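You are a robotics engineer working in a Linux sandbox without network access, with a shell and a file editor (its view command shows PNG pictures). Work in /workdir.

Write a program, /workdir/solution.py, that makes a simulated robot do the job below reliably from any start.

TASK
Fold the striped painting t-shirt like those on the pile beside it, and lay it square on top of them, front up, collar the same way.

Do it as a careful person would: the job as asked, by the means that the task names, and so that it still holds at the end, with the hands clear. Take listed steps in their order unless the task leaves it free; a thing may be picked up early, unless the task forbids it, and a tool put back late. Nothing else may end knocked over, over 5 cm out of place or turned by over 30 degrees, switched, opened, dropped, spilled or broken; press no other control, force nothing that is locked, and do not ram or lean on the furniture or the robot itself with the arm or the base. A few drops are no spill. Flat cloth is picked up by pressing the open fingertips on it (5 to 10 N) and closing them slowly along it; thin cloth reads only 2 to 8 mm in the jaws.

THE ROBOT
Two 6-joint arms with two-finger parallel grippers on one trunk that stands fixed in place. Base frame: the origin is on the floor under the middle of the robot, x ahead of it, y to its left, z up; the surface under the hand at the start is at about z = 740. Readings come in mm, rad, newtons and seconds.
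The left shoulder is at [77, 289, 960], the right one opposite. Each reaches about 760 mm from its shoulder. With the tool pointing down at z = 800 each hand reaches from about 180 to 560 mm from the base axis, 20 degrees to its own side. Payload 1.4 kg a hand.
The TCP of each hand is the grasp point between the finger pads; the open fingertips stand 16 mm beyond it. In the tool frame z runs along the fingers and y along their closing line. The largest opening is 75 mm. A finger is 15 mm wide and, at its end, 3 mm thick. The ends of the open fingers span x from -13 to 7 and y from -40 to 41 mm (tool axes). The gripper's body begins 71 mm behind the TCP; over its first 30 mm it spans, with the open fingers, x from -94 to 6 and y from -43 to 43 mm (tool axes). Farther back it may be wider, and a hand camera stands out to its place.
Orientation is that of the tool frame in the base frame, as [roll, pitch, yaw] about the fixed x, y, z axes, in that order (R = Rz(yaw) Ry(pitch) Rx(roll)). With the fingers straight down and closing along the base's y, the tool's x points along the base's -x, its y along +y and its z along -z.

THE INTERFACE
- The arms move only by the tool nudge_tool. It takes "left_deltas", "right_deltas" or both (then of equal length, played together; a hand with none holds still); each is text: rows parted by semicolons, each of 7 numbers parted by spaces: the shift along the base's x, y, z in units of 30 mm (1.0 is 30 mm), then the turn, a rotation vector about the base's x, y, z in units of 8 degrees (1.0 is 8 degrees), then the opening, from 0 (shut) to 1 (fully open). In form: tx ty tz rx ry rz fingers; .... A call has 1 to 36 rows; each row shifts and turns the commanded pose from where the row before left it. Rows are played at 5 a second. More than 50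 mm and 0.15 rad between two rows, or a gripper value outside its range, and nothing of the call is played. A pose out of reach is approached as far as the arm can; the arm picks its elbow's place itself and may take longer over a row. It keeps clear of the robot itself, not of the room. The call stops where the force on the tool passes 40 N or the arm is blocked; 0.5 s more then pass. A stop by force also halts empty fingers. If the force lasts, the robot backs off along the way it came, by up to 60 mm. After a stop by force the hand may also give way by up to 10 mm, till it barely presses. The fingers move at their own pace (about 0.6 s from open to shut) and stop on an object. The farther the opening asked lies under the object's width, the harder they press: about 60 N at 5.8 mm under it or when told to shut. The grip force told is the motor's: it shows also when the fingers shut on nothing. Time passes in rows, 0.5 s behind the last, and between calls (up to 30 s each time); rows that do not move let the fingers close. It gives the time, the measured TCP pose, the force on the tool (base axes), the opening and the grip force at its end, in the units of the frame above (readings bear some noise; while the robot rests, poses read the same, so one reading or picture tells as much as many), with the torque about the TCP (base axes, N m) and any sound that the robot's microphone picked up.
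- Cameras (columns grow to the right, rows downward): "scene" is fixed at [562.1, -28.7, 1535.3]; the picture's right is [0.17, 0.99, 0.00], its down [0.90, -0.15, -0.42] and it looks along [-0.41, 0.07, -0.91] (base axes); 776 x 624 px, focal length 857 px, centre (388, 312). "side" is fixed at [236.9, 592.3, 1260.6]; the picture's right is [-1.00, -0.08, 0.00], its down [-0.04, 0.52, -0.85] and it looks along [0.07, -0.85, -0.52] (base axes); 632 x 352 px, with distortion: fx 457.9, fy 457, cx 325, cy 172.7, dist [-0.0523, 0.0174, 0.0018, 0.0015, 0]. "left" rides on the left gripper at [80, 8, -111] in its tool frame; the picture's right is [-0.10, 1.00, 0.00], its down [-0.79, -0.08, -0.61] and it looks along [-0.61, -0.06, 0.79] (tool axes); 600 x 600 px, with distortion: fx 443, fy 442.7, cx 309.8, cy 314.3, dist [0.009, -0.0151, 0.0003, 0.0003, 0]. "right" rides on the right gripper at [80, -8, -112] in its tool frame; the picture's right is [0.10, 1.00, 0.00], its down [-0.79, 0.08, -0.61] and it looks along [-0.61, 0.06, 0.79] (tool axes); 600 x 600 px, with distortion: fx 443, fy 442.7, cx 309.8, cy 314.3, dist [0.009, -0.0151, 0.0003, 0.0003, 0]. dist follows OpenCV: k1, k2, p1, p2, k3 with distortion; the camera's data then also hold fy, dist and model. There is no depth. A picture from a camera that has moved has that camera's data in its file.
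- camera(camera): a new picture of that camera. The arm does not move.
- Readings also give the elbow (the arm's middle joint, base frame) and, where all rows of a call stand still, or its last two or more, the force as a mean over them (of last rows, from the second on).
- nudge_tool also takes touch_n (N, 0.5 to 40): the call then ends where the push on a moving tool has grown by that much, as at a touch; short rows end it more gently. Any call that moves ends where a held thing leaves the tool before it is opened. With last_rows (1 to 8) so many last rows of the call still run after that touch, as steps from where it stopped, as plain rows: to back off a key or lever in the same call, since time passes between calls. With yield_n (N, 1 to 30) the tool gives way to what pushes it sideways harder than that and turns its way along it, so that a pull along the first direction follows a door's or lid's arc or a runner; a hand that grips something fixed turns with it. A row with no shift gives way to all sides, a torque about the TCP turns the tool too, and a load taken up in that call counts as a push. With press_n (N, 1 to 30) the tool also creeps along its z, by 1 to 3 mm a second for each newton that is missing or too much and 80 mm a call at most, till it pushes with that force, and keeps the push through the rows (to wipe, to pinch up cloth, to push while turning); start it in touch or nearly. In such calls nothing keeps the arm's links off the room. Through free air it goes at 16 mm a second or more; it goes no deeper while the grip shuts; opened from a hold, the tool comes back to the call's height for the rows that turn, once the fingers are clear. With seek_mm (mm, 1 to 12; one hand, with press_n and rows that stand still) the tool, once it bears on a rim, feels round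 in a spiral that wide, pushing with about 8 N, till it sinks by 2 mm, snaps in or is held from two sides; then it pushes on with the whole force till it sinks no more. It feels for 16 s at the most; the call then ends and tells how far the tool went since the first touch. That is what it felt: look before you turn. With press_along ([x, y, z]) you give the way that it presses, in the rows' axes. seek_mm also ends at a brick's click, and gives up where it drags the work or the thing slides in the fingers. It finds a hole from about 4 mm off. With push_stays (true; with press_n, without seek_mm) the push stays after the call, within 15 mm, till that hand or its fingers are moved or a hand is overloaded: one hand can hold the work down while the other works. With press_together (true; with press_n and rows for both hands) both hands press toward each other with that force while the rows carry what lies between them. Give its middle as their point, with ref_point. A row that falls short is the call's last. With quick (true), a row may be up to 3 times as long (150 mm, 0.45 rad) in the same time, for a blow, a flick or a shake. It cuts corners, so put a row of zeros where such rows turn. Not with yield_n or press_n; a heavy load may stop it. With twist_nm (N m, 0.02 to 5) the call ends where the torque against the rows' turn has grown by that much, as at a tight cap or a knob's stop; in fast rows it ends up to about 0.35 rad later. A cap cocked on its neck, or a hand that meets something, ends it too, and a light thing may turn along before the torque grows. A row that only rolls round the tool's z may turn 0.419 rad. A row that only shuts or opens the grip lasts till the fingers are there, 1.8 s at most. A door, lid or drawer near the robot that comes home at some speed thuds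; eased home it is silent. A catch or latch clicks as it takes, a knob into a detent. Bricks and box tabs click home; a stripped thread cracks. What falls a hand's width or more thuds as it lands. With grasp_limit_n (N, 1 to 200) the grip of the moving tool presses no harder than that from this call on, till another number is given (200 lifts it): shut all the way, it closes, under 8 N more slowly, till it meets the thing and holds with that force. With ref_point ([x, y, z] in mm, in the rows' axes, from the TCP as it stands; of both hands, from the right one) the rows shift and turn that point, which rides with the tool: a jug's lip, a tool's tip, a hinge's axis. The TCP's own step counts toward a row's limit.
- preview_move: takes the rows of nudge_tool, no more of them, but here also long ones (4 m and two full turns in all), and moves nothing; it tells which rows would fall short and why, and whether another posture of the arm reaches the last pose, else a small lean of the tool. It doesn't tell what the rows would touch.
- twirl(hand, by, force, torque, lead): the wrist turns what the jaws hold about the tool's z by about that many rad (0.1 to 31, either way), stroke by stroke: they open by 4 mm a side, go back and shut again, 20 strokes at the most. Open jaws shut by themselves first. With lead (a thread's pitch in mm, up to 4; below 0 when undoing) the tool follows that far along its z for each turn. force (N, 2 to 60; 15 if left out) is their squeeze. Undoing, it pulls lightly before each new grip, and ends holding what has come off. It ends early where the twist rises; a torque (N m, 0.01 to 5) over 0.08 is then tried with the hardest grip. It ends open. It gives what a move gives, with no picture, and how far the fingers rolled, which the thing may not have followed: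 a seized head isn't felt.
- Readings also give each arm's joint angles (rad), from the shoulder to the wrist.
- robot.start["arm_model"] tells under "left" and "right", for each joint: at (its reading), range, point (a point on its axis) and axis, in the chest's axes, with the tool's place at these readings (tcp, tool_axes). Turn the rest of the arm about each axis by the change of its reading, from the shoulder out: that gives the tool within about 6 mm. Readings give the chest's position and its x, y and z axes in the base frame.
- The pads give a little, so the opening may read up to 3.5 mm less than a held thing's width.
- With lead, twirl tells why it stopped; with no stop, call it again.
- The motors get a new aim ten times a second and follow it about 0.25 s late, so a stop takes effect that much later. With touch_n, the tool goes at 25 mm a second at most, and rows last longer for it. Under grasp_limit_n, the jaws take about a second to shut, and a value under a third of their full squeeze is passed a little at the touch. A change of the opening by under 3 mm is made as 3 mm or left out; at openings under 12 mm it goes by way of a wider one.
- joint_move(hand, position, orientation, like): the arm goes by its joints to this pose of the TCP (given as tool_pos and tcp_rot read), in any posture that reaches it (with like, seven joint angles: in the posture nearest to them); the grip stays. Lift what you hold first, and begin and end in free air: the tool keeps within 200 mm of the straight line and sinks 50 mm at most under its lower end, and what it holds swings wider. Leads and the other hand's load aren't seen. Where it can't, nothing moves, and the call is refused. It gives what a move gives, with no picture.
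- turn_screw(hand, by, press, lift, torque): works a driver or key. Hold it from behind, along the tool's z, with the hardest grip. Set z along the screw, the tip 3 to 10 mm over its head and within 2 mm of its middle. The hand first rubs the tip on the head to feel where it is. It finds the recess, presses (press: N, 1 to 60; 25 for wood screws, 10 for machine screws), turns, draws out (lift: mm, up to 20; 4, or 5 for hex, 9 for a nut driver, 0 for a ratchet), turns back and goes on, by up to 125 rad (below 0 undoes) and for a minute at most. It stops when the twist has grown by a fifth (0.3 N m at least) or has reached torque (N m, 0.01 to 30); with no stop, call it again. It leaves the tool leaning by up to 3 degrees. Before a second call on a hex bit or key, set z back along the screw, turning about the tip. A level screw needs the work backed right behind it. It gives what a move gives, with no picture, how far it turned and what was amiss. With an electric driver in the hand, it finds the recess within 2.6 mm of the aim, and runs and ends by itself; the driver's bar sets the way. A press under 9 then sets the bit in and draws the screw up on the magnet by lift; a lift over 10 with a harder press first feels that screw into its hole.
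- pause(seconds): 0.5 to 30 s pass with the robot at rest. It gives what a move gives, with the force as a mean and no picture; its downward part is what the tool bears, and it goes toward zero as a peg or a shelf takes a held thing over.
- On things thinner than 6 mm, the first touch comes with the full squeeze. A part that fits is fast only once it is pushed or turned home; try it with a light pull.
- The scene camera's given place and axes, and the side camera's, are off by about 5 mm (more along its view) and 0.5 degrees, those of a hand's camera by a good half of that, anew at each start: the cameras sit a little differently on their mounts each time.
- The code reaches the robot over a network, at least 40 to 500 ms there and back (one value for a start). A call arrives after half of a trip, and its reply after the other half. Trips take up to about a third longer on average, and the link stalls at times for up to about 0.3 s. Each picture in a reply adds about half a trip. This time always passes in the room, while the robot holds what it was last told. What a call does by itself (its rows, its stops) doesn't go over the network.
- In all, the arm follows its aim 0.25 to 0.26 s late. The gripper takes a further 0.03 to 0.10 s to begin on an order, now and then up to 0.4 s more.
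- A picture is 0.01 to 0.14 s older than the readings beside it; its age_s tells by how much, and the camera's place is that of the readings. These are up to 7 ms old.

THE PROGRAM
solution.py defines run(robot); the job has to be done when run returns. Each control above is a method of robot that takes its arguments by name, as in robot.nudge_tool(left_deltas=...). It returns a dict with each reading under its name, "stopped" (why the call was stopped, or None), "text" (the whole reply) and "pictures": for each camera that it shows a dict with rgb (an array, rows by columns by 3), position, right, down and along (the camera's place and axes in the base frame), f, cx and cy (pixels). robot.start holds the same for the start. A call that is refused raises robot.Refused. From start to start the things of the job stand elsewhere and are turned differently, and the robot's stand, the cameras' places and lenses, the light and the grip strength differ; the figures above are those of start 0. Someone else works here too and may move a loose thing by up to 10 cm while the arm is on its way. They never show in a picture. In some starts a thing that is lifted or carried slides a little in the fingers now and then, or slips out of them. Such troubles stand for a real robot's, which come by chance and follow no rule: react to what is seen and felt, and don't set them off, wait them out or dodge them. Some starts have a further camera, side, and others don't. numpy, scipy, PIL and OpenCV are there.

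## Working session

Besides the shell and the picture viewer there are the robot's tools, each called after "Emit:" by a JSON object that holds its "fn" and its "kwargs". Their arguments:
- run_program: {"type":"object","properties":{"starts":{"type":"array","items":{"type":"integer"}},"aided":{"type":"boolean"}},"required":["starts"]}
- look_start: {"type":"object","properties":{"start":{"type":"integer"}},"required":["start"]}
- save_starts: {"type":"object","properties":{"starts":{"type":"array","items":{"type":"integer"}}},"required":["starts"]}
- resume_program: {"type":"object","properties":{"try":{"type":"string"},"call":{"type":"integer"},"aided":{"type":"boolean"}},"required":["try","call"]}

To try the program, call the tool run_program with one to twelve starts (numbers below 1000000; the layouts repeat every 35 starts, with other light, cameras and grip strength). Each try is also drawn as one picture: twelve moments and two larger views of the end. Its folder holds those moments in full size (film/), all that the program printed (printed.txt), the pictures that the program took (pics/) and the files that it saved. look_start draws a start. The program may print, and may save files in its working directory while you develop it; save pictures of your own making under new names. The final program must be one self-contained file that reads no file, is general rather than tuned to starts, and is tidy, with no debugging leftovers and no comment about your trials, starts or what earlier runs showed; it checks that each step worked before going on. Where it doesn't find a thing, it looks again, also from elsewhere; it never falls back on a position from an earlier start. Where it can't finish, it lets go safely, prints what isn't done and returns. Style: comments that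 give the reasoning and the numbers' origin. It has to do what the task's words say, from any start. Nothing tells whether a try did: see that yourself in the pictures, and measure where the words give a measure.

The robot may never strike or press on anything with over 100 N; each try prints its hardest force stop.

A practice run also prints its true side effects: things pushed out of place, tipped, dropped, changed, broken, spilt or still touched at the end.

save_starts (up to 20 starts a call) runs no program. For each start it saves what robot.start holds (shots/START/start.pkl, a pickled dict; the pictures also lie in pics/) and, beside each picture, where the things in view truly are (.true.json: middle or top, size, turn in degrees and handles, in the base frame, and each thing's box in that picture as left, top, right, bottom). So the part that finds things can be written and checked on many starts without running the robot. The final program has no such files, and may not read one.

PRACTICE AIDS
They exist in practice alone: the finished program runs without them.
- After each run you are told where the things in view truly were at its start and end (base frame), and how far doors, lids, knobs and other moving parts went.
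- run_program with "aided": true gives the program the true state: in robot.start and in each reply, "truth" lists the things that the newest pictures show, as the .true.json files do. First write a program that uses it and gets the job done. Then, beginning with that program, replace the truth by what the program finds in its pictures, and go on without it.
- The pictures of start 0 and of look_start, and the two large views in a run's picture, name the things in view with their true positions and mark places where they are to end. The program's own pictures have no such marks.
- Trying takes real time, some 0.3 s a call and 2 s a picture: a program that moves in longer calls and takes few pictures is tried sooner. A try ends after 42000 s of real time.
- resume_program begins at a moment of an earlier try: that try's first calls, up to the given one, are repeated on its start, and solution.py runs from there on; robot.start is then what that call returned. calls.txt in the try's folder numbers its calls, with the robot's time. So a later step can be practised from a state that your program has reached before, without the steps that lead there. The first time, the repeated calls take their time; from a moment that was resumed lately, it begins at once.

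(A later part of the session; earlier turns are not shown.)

View /tmp/d.png

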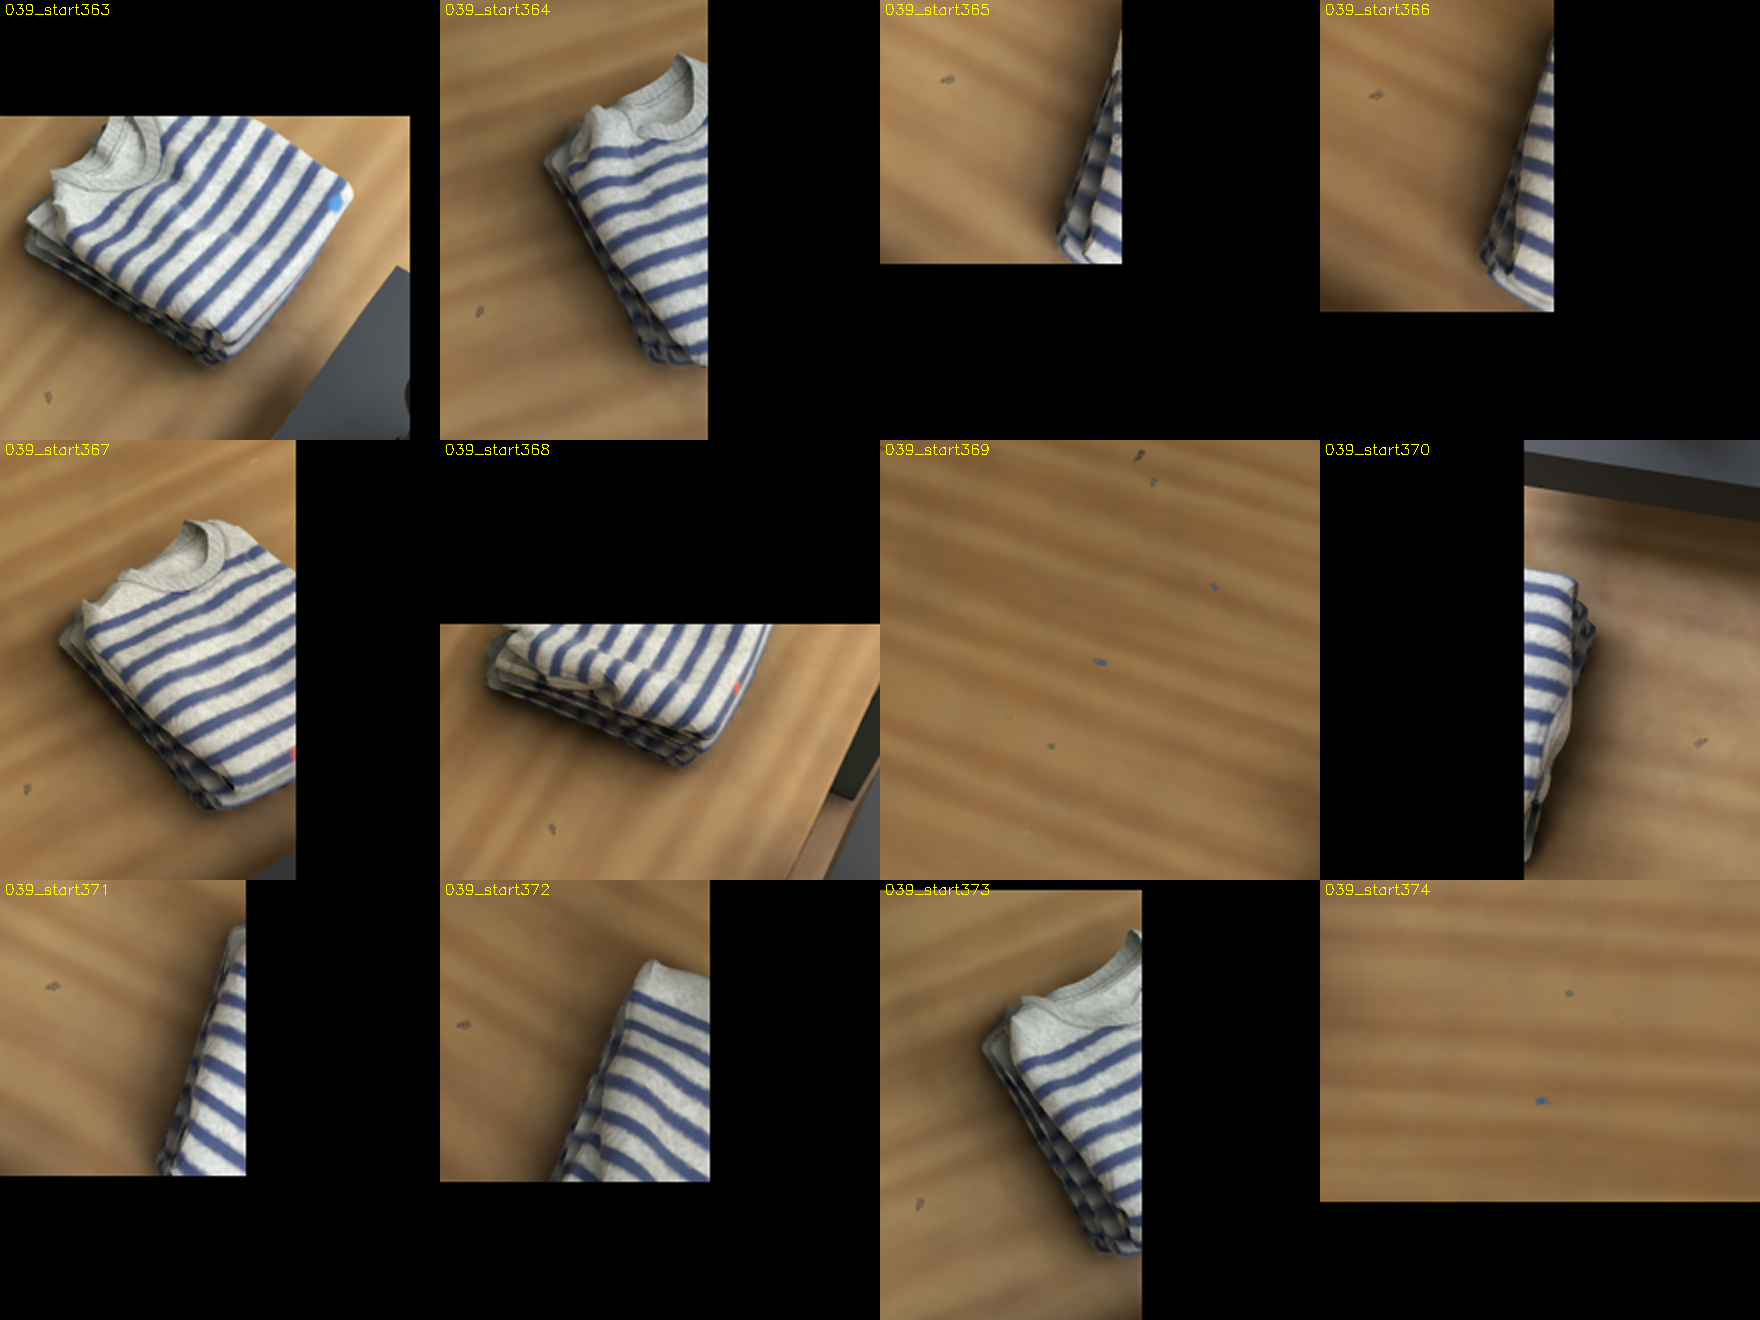

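View /workdir/runs/039_start372/film.png

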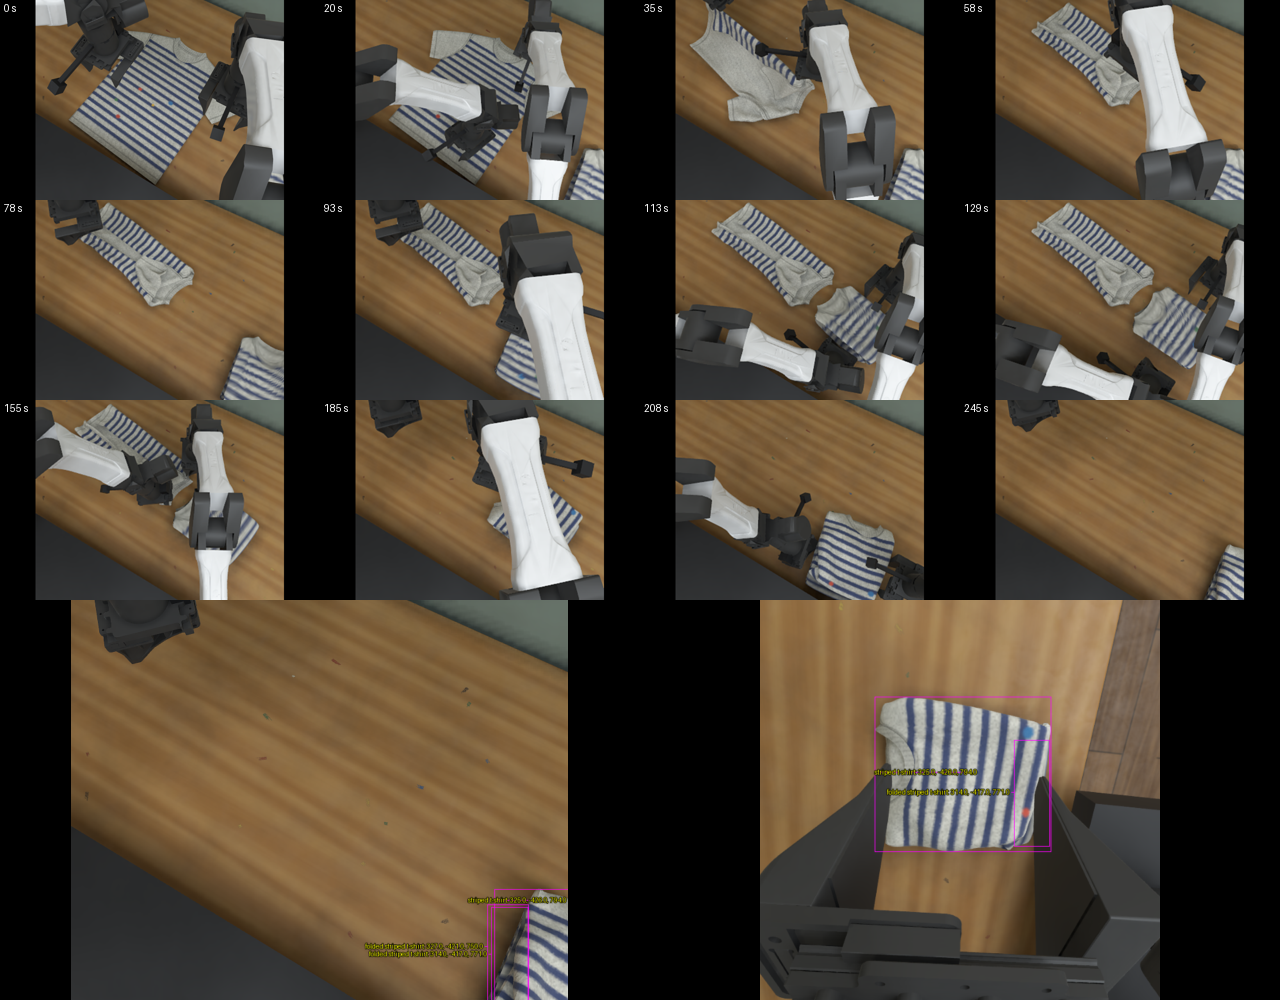

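```bash
cd /workdir && python3 - <<'E'
import cv2,glob,numpy as np
rows=[]
for s in (365,370,371):
    d='runs/039_start%d'%s
    F=sorted(glob.glob(d+'/pics/*_right.png'))[-2:]
    T=[cv2.resize(cv2.imread(f)[40:420,100:500],(560,532),interpolation=cv2.INTER_CUBIC) for f in F]
    im=cv2.imread(sorted(glob.glob(d+'/film/10_*.png'))[0]); T.append(cv2.resize(im,(660,532)))
    r=np.hstack(T); cv2.putText(r,str(s),(4,20),0,.7,(0,255,255),2); rows.append(r)
cv2.imwrite('/tmp/a.png',np.vstack(rows))
E
```

```text
(no output)
```

View /tmp/a.png

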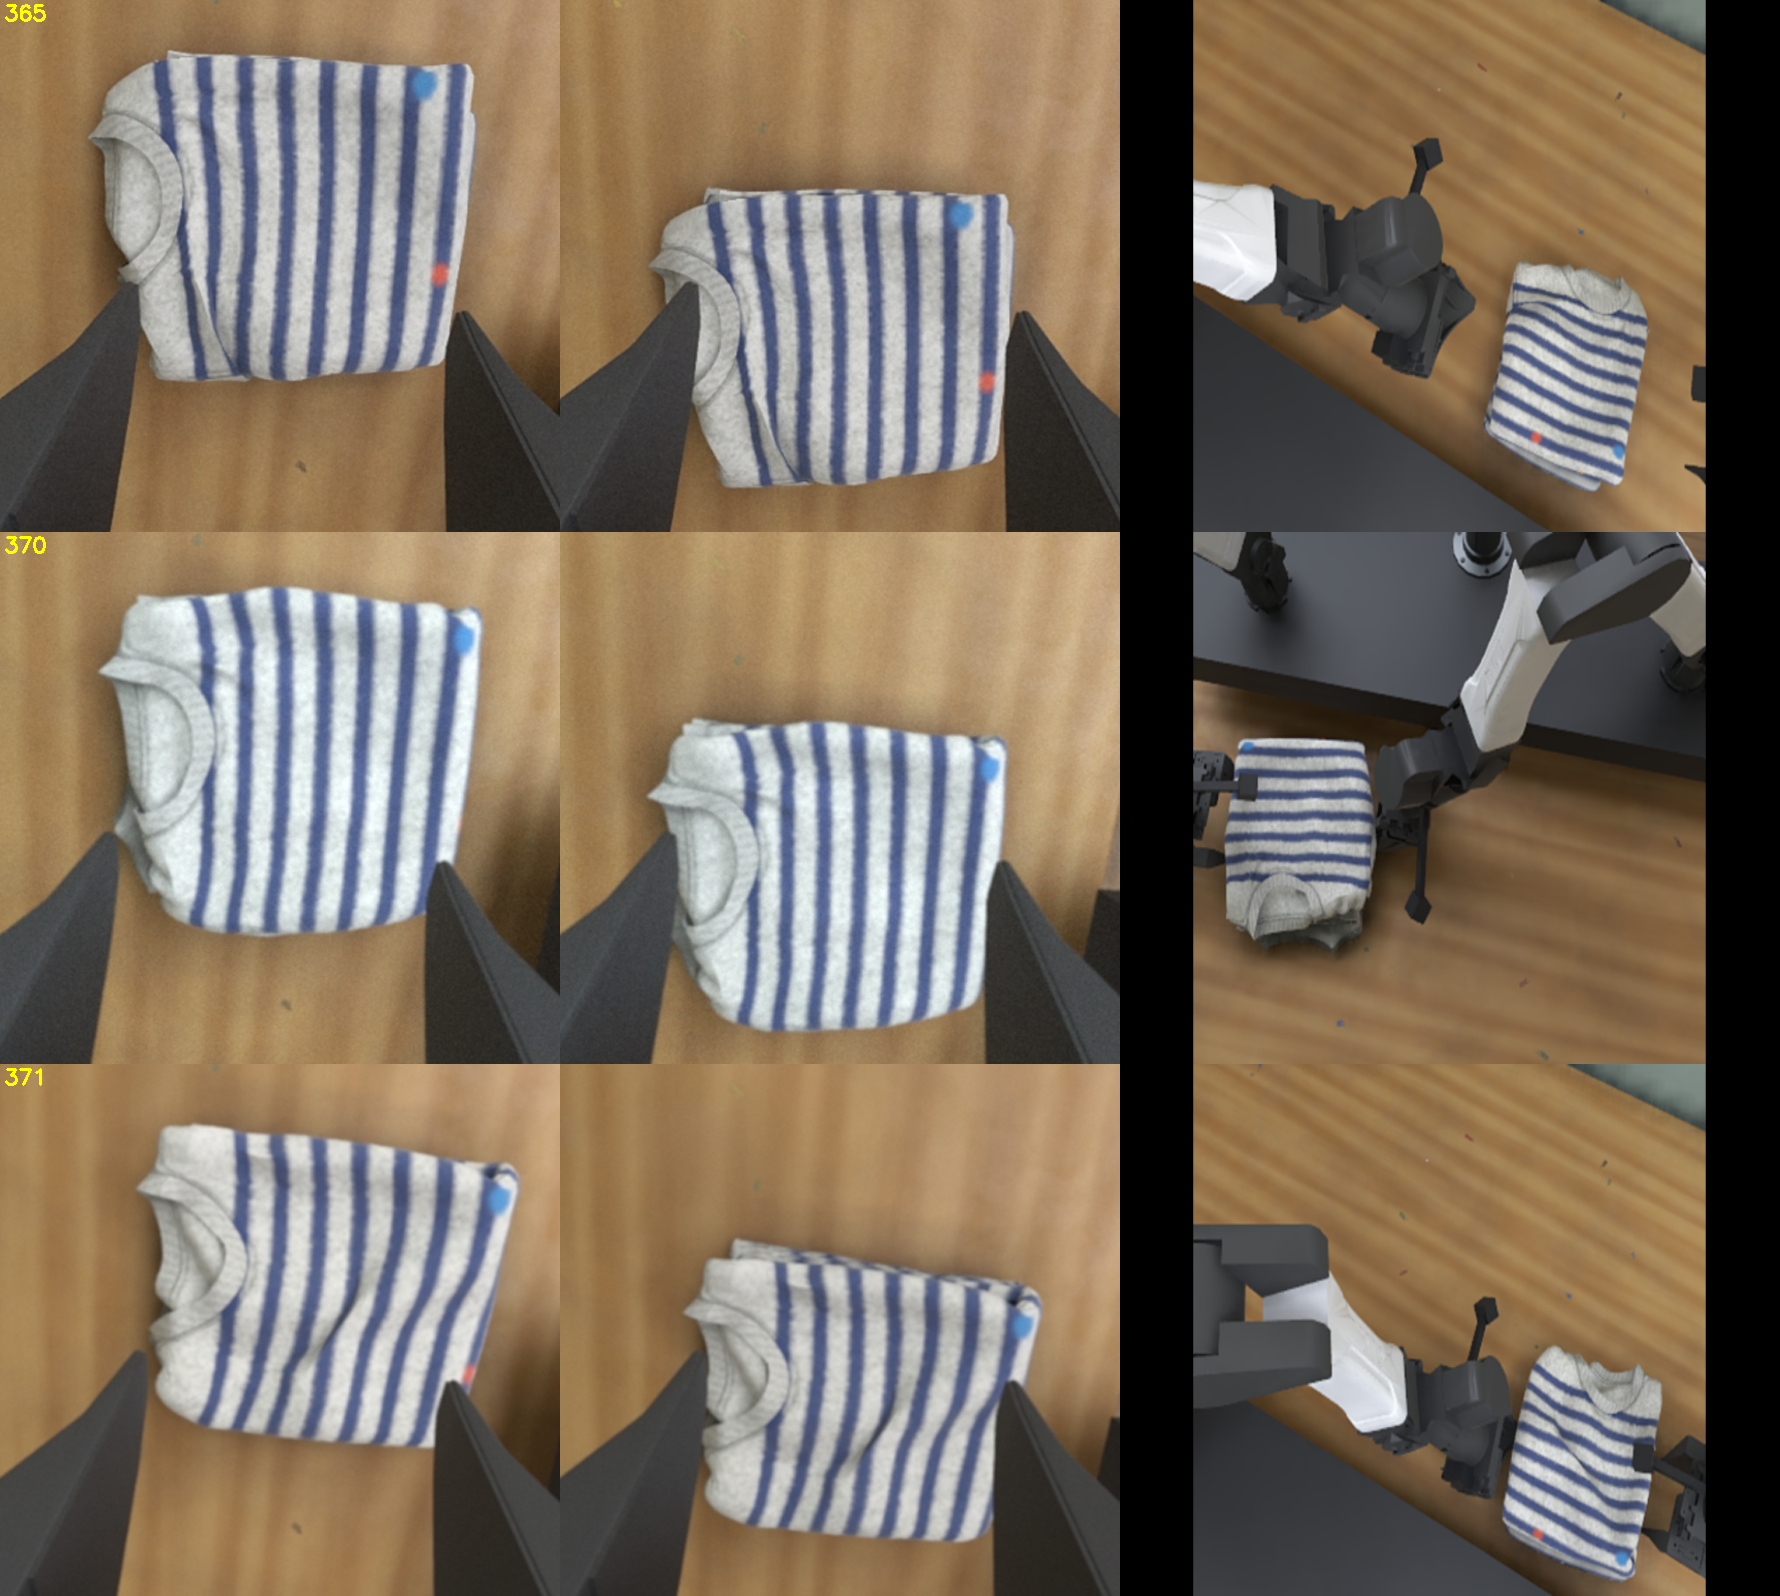

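View /tmp/c.png

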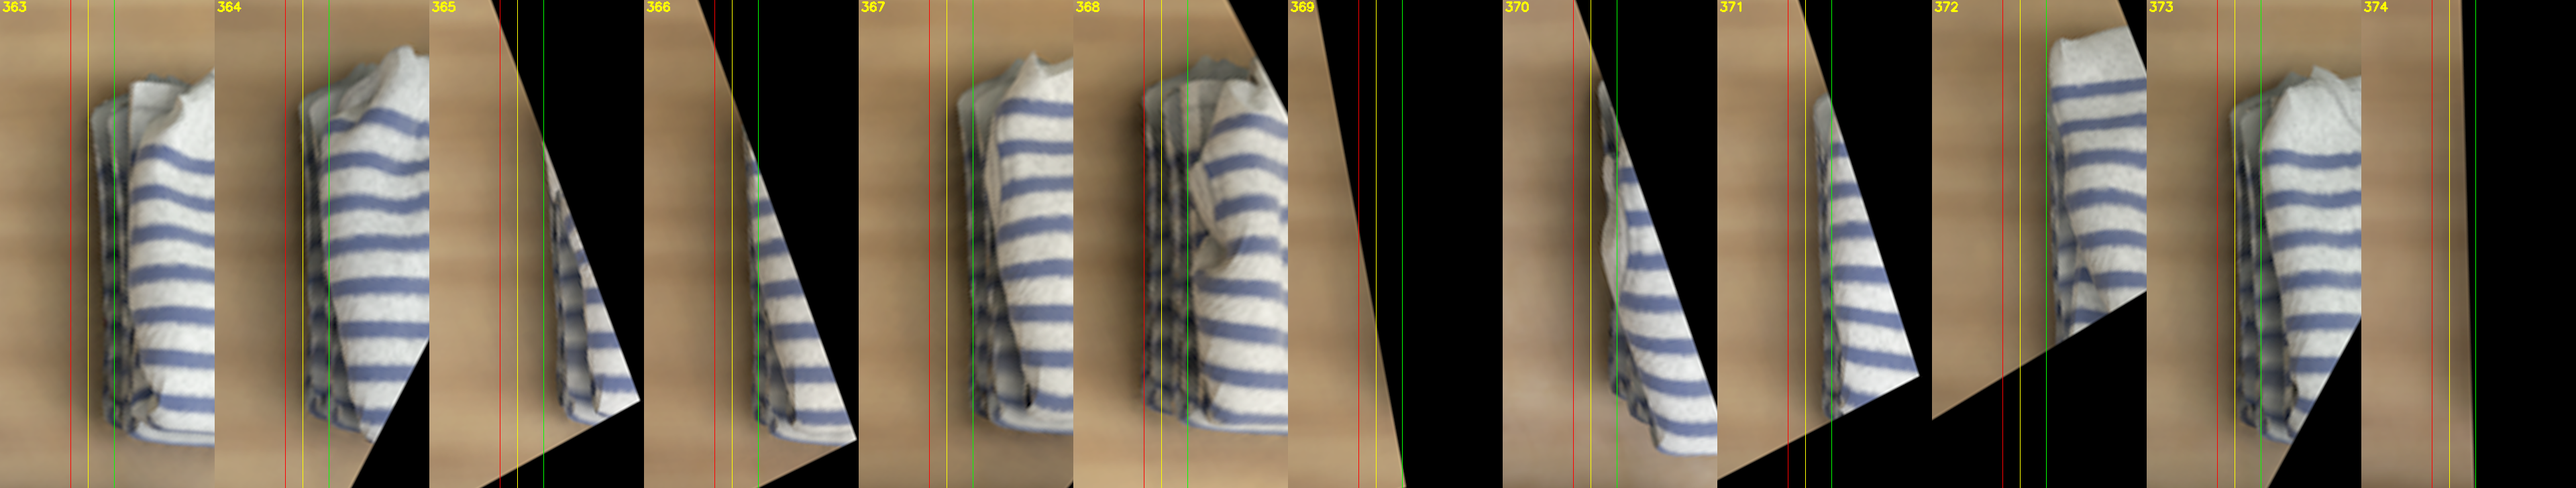

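```bash
cd /workdir && cat dev/rebuild.py
```

```text
"""rebuild.py RUNDIRS: surveys of a tidy run from its pictures -> /tmp/a.png, /tmp/b.png"""
import sys,glob,json,cv2,numpy as np,re,pickle,os
src=open('/workdir/dev/final_v3.py').read().replace("        self.marks = (cloth","        self.rgb = rgb\n        self.marks = (cloth")
ns={}; exec(src,ns); globals().update({k:v for k,v in ns.items() if not k.startswith('__')})
np.set_printoptions(suppress=True,precision=1,linewidth=200)
S0=pickle.load(open('/workdir/shots/0/start.pkl','rb'))
def mount(d,h):
    s=pickle.load(open('/workdir/shots/%d/start.pkl'%(int(d.split('start')[-1])%35),'rb')); n=HANDS[h]; p=s['pictures'][n]
    R=Rotation.from_euler('xyz',s[n+'_tcp_rot']).as_matrix()
    return (np.array(p['position'])-s[n+'_tool_pos'])@R, np.array([p[k] for k in('right','down','along')])@R
def view(f,w=75):
    h=int('right' in f[-10:]); j=json.load(open(f[:-4]+'.json')); off,fr=mount(f.split('/pics')[0],h)
    F=np.array([j[k] for k in('right','down','along')]); R=Rotation.from_matrix(F.T@fr).as_matrix(); tcp=np.array(j['position'])-R@off
    j['rgb']=cv2.imread(f)[...,::-1]; return View(h,j,np.array([tcp,tcp]),np.array([R,R]),w)
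def top(views,errors,z):
    W=np.array([v.from_above(cv2.erode(np.float32(v.marks!=0),disc(3))+.002,errors,z) for v in views]); W=W/np.array([1+(np.linalg.norm(GRID-v.camera(errors)[0][:2],axis=2)/200)**6 for v in views])
    return np.uint8(np.clip((np.array([v.from_above(v.rgb,errors,z) for v in views])*W[...,None]).sum(0)/(W.sum(0)[...,None]+1e-12),0,255))[...,::-1]
def draw(im,shape,x0,x1,y0,y1,marks,label,sc=1.5):
    X,Y=np.meshgrid(x1-np.arange(int((x1-x0)*sc))/sc,y1-np.arange(int((y1-y0)*sc))/sc,indexing='ij'); P=(np.dstack([X,Y])@shape.axes-CORNER)/CELL
    t=cv2.remap(im,np.float32(P[...,1]),np.float32(P[...,0]),cv2.INTER_CUBIC)
    for p,c in marks: cv2.circle(t,(int((y1-p[1])*sc),int((x1-p[0])*sc)),3,c,-1)
    cv2.putText(t,label,(3,14),0,.5,(0,255,255),1); return t
A=[];B=[]
for d in sys.argv[1:]:
    F=sorted(f for f in glob.glob(d+'/pics/*.png') if not f.split('/')[-1].startswith('000'))
    groups=[]; # left+right pairs
    for i,f in enumerate(F):
        if f.endswith('left.png'): groups.append((f,F[i+1]))
    z=[json.load(open(g[0][:-4]+'.json'))['position'][2] for g in groups]
    tips=[view(g[0]).tcp[2] for g in groups]; hov=[i for i,t in enumerate(tips) if t<830]
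    cal=[view(f) for g in groups[hov[0]-3:hov[0]] for f in g]; E=np.zeros((2,12))
    pose=search(table_map(cal[:2],E,TABLE+2),SHIRT,range(-180,180,6)); pose,E=fit_shirt(cal,*fit_shirt(cal,pose,E)); pose,E=fit_shirt(cal+[view(f,46) for f in groups[hov[0]]],pose,E)
    out=[]
    for k in (hov[-2],hov[-1]):
        vs=[view(f,w) for g,w in zip(groups[k-2:k],(0,75)) for f in g]; m=table_map(vs,E,TABLE+7); m[GRID[...,1]<-200]=-1
        out.append((Shape(cloth_region(m,np.array([510,170.])),-13),top(vs,E,TABLE+8)))
    (s,im),(t,im2)=out
    o=s.points@[-1,-.25]; cuff=s.points[o>o.max()-3].mean(0); far=s.sides(s.ends.mean())[1]
    A.append(draw(im,s,far-350,far+15,s.ends[0]-15,s.ends[0]+270,[(cuff,(0,0,255))],d[-3:],1.1))
    c=t.corners(0); c0=c.copy(); c[:,1]=c[:,1].mean()+np.array([7,4]); inw=heading(t.angle+np.array([-45,42])+90).T
    e=np.array([t.edge(p,i) for p,i in zip(c@t.axes,inw)]); far2=t.sides(t.ends.mean())[1]
    g=(e+25*inw)@t.axes.T; e=e@t.axes.T
    print(d[-3:],'cuff',cuff-[far,s.ends[0]],'hemw %.0f'%s.widths()[-1],'| cornersY',c0[:,1]-t.ends[0],'moved',np.linalg.norm(e-c,axis=1),'widths',t.widths(),'near',[int(far2-t.sides(t.ends[0]+y)[0]) for y in (25,35,45,60,80,100)])
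    B.append(draw(im2,t,far2-205,far2+15,t.ends[0]-15,t.ends[0]+220,[(p,(0,0,255)) for p in c]+[(p,(0,255,0)) for p in e]+[(p,(255,0,255)) for p in g],d[-3:],2))
for L,f,n in ((A,'/tmp/a.png',6),(B,'/tmp/b.png',4)):
    h=min(i.shape[0] for i in L); w=min(i.shape[1] for i in L); L=[i[:h,:w] for i in L]
    while len(L)%n: L.append(0*L[0])
    cv2.imwrite(f,np.vstack([np.hstack(L[i:i+n]) for i in range(0,len(L),n)]))
```

```bash
cd /workdir; ls; cmp solution.py dev/final_v5.py && echo same; wc solution.py
```

```text
dev
pics
runs
shots
solution.py
start0
same
 1245  9156 66381 solution.py
```

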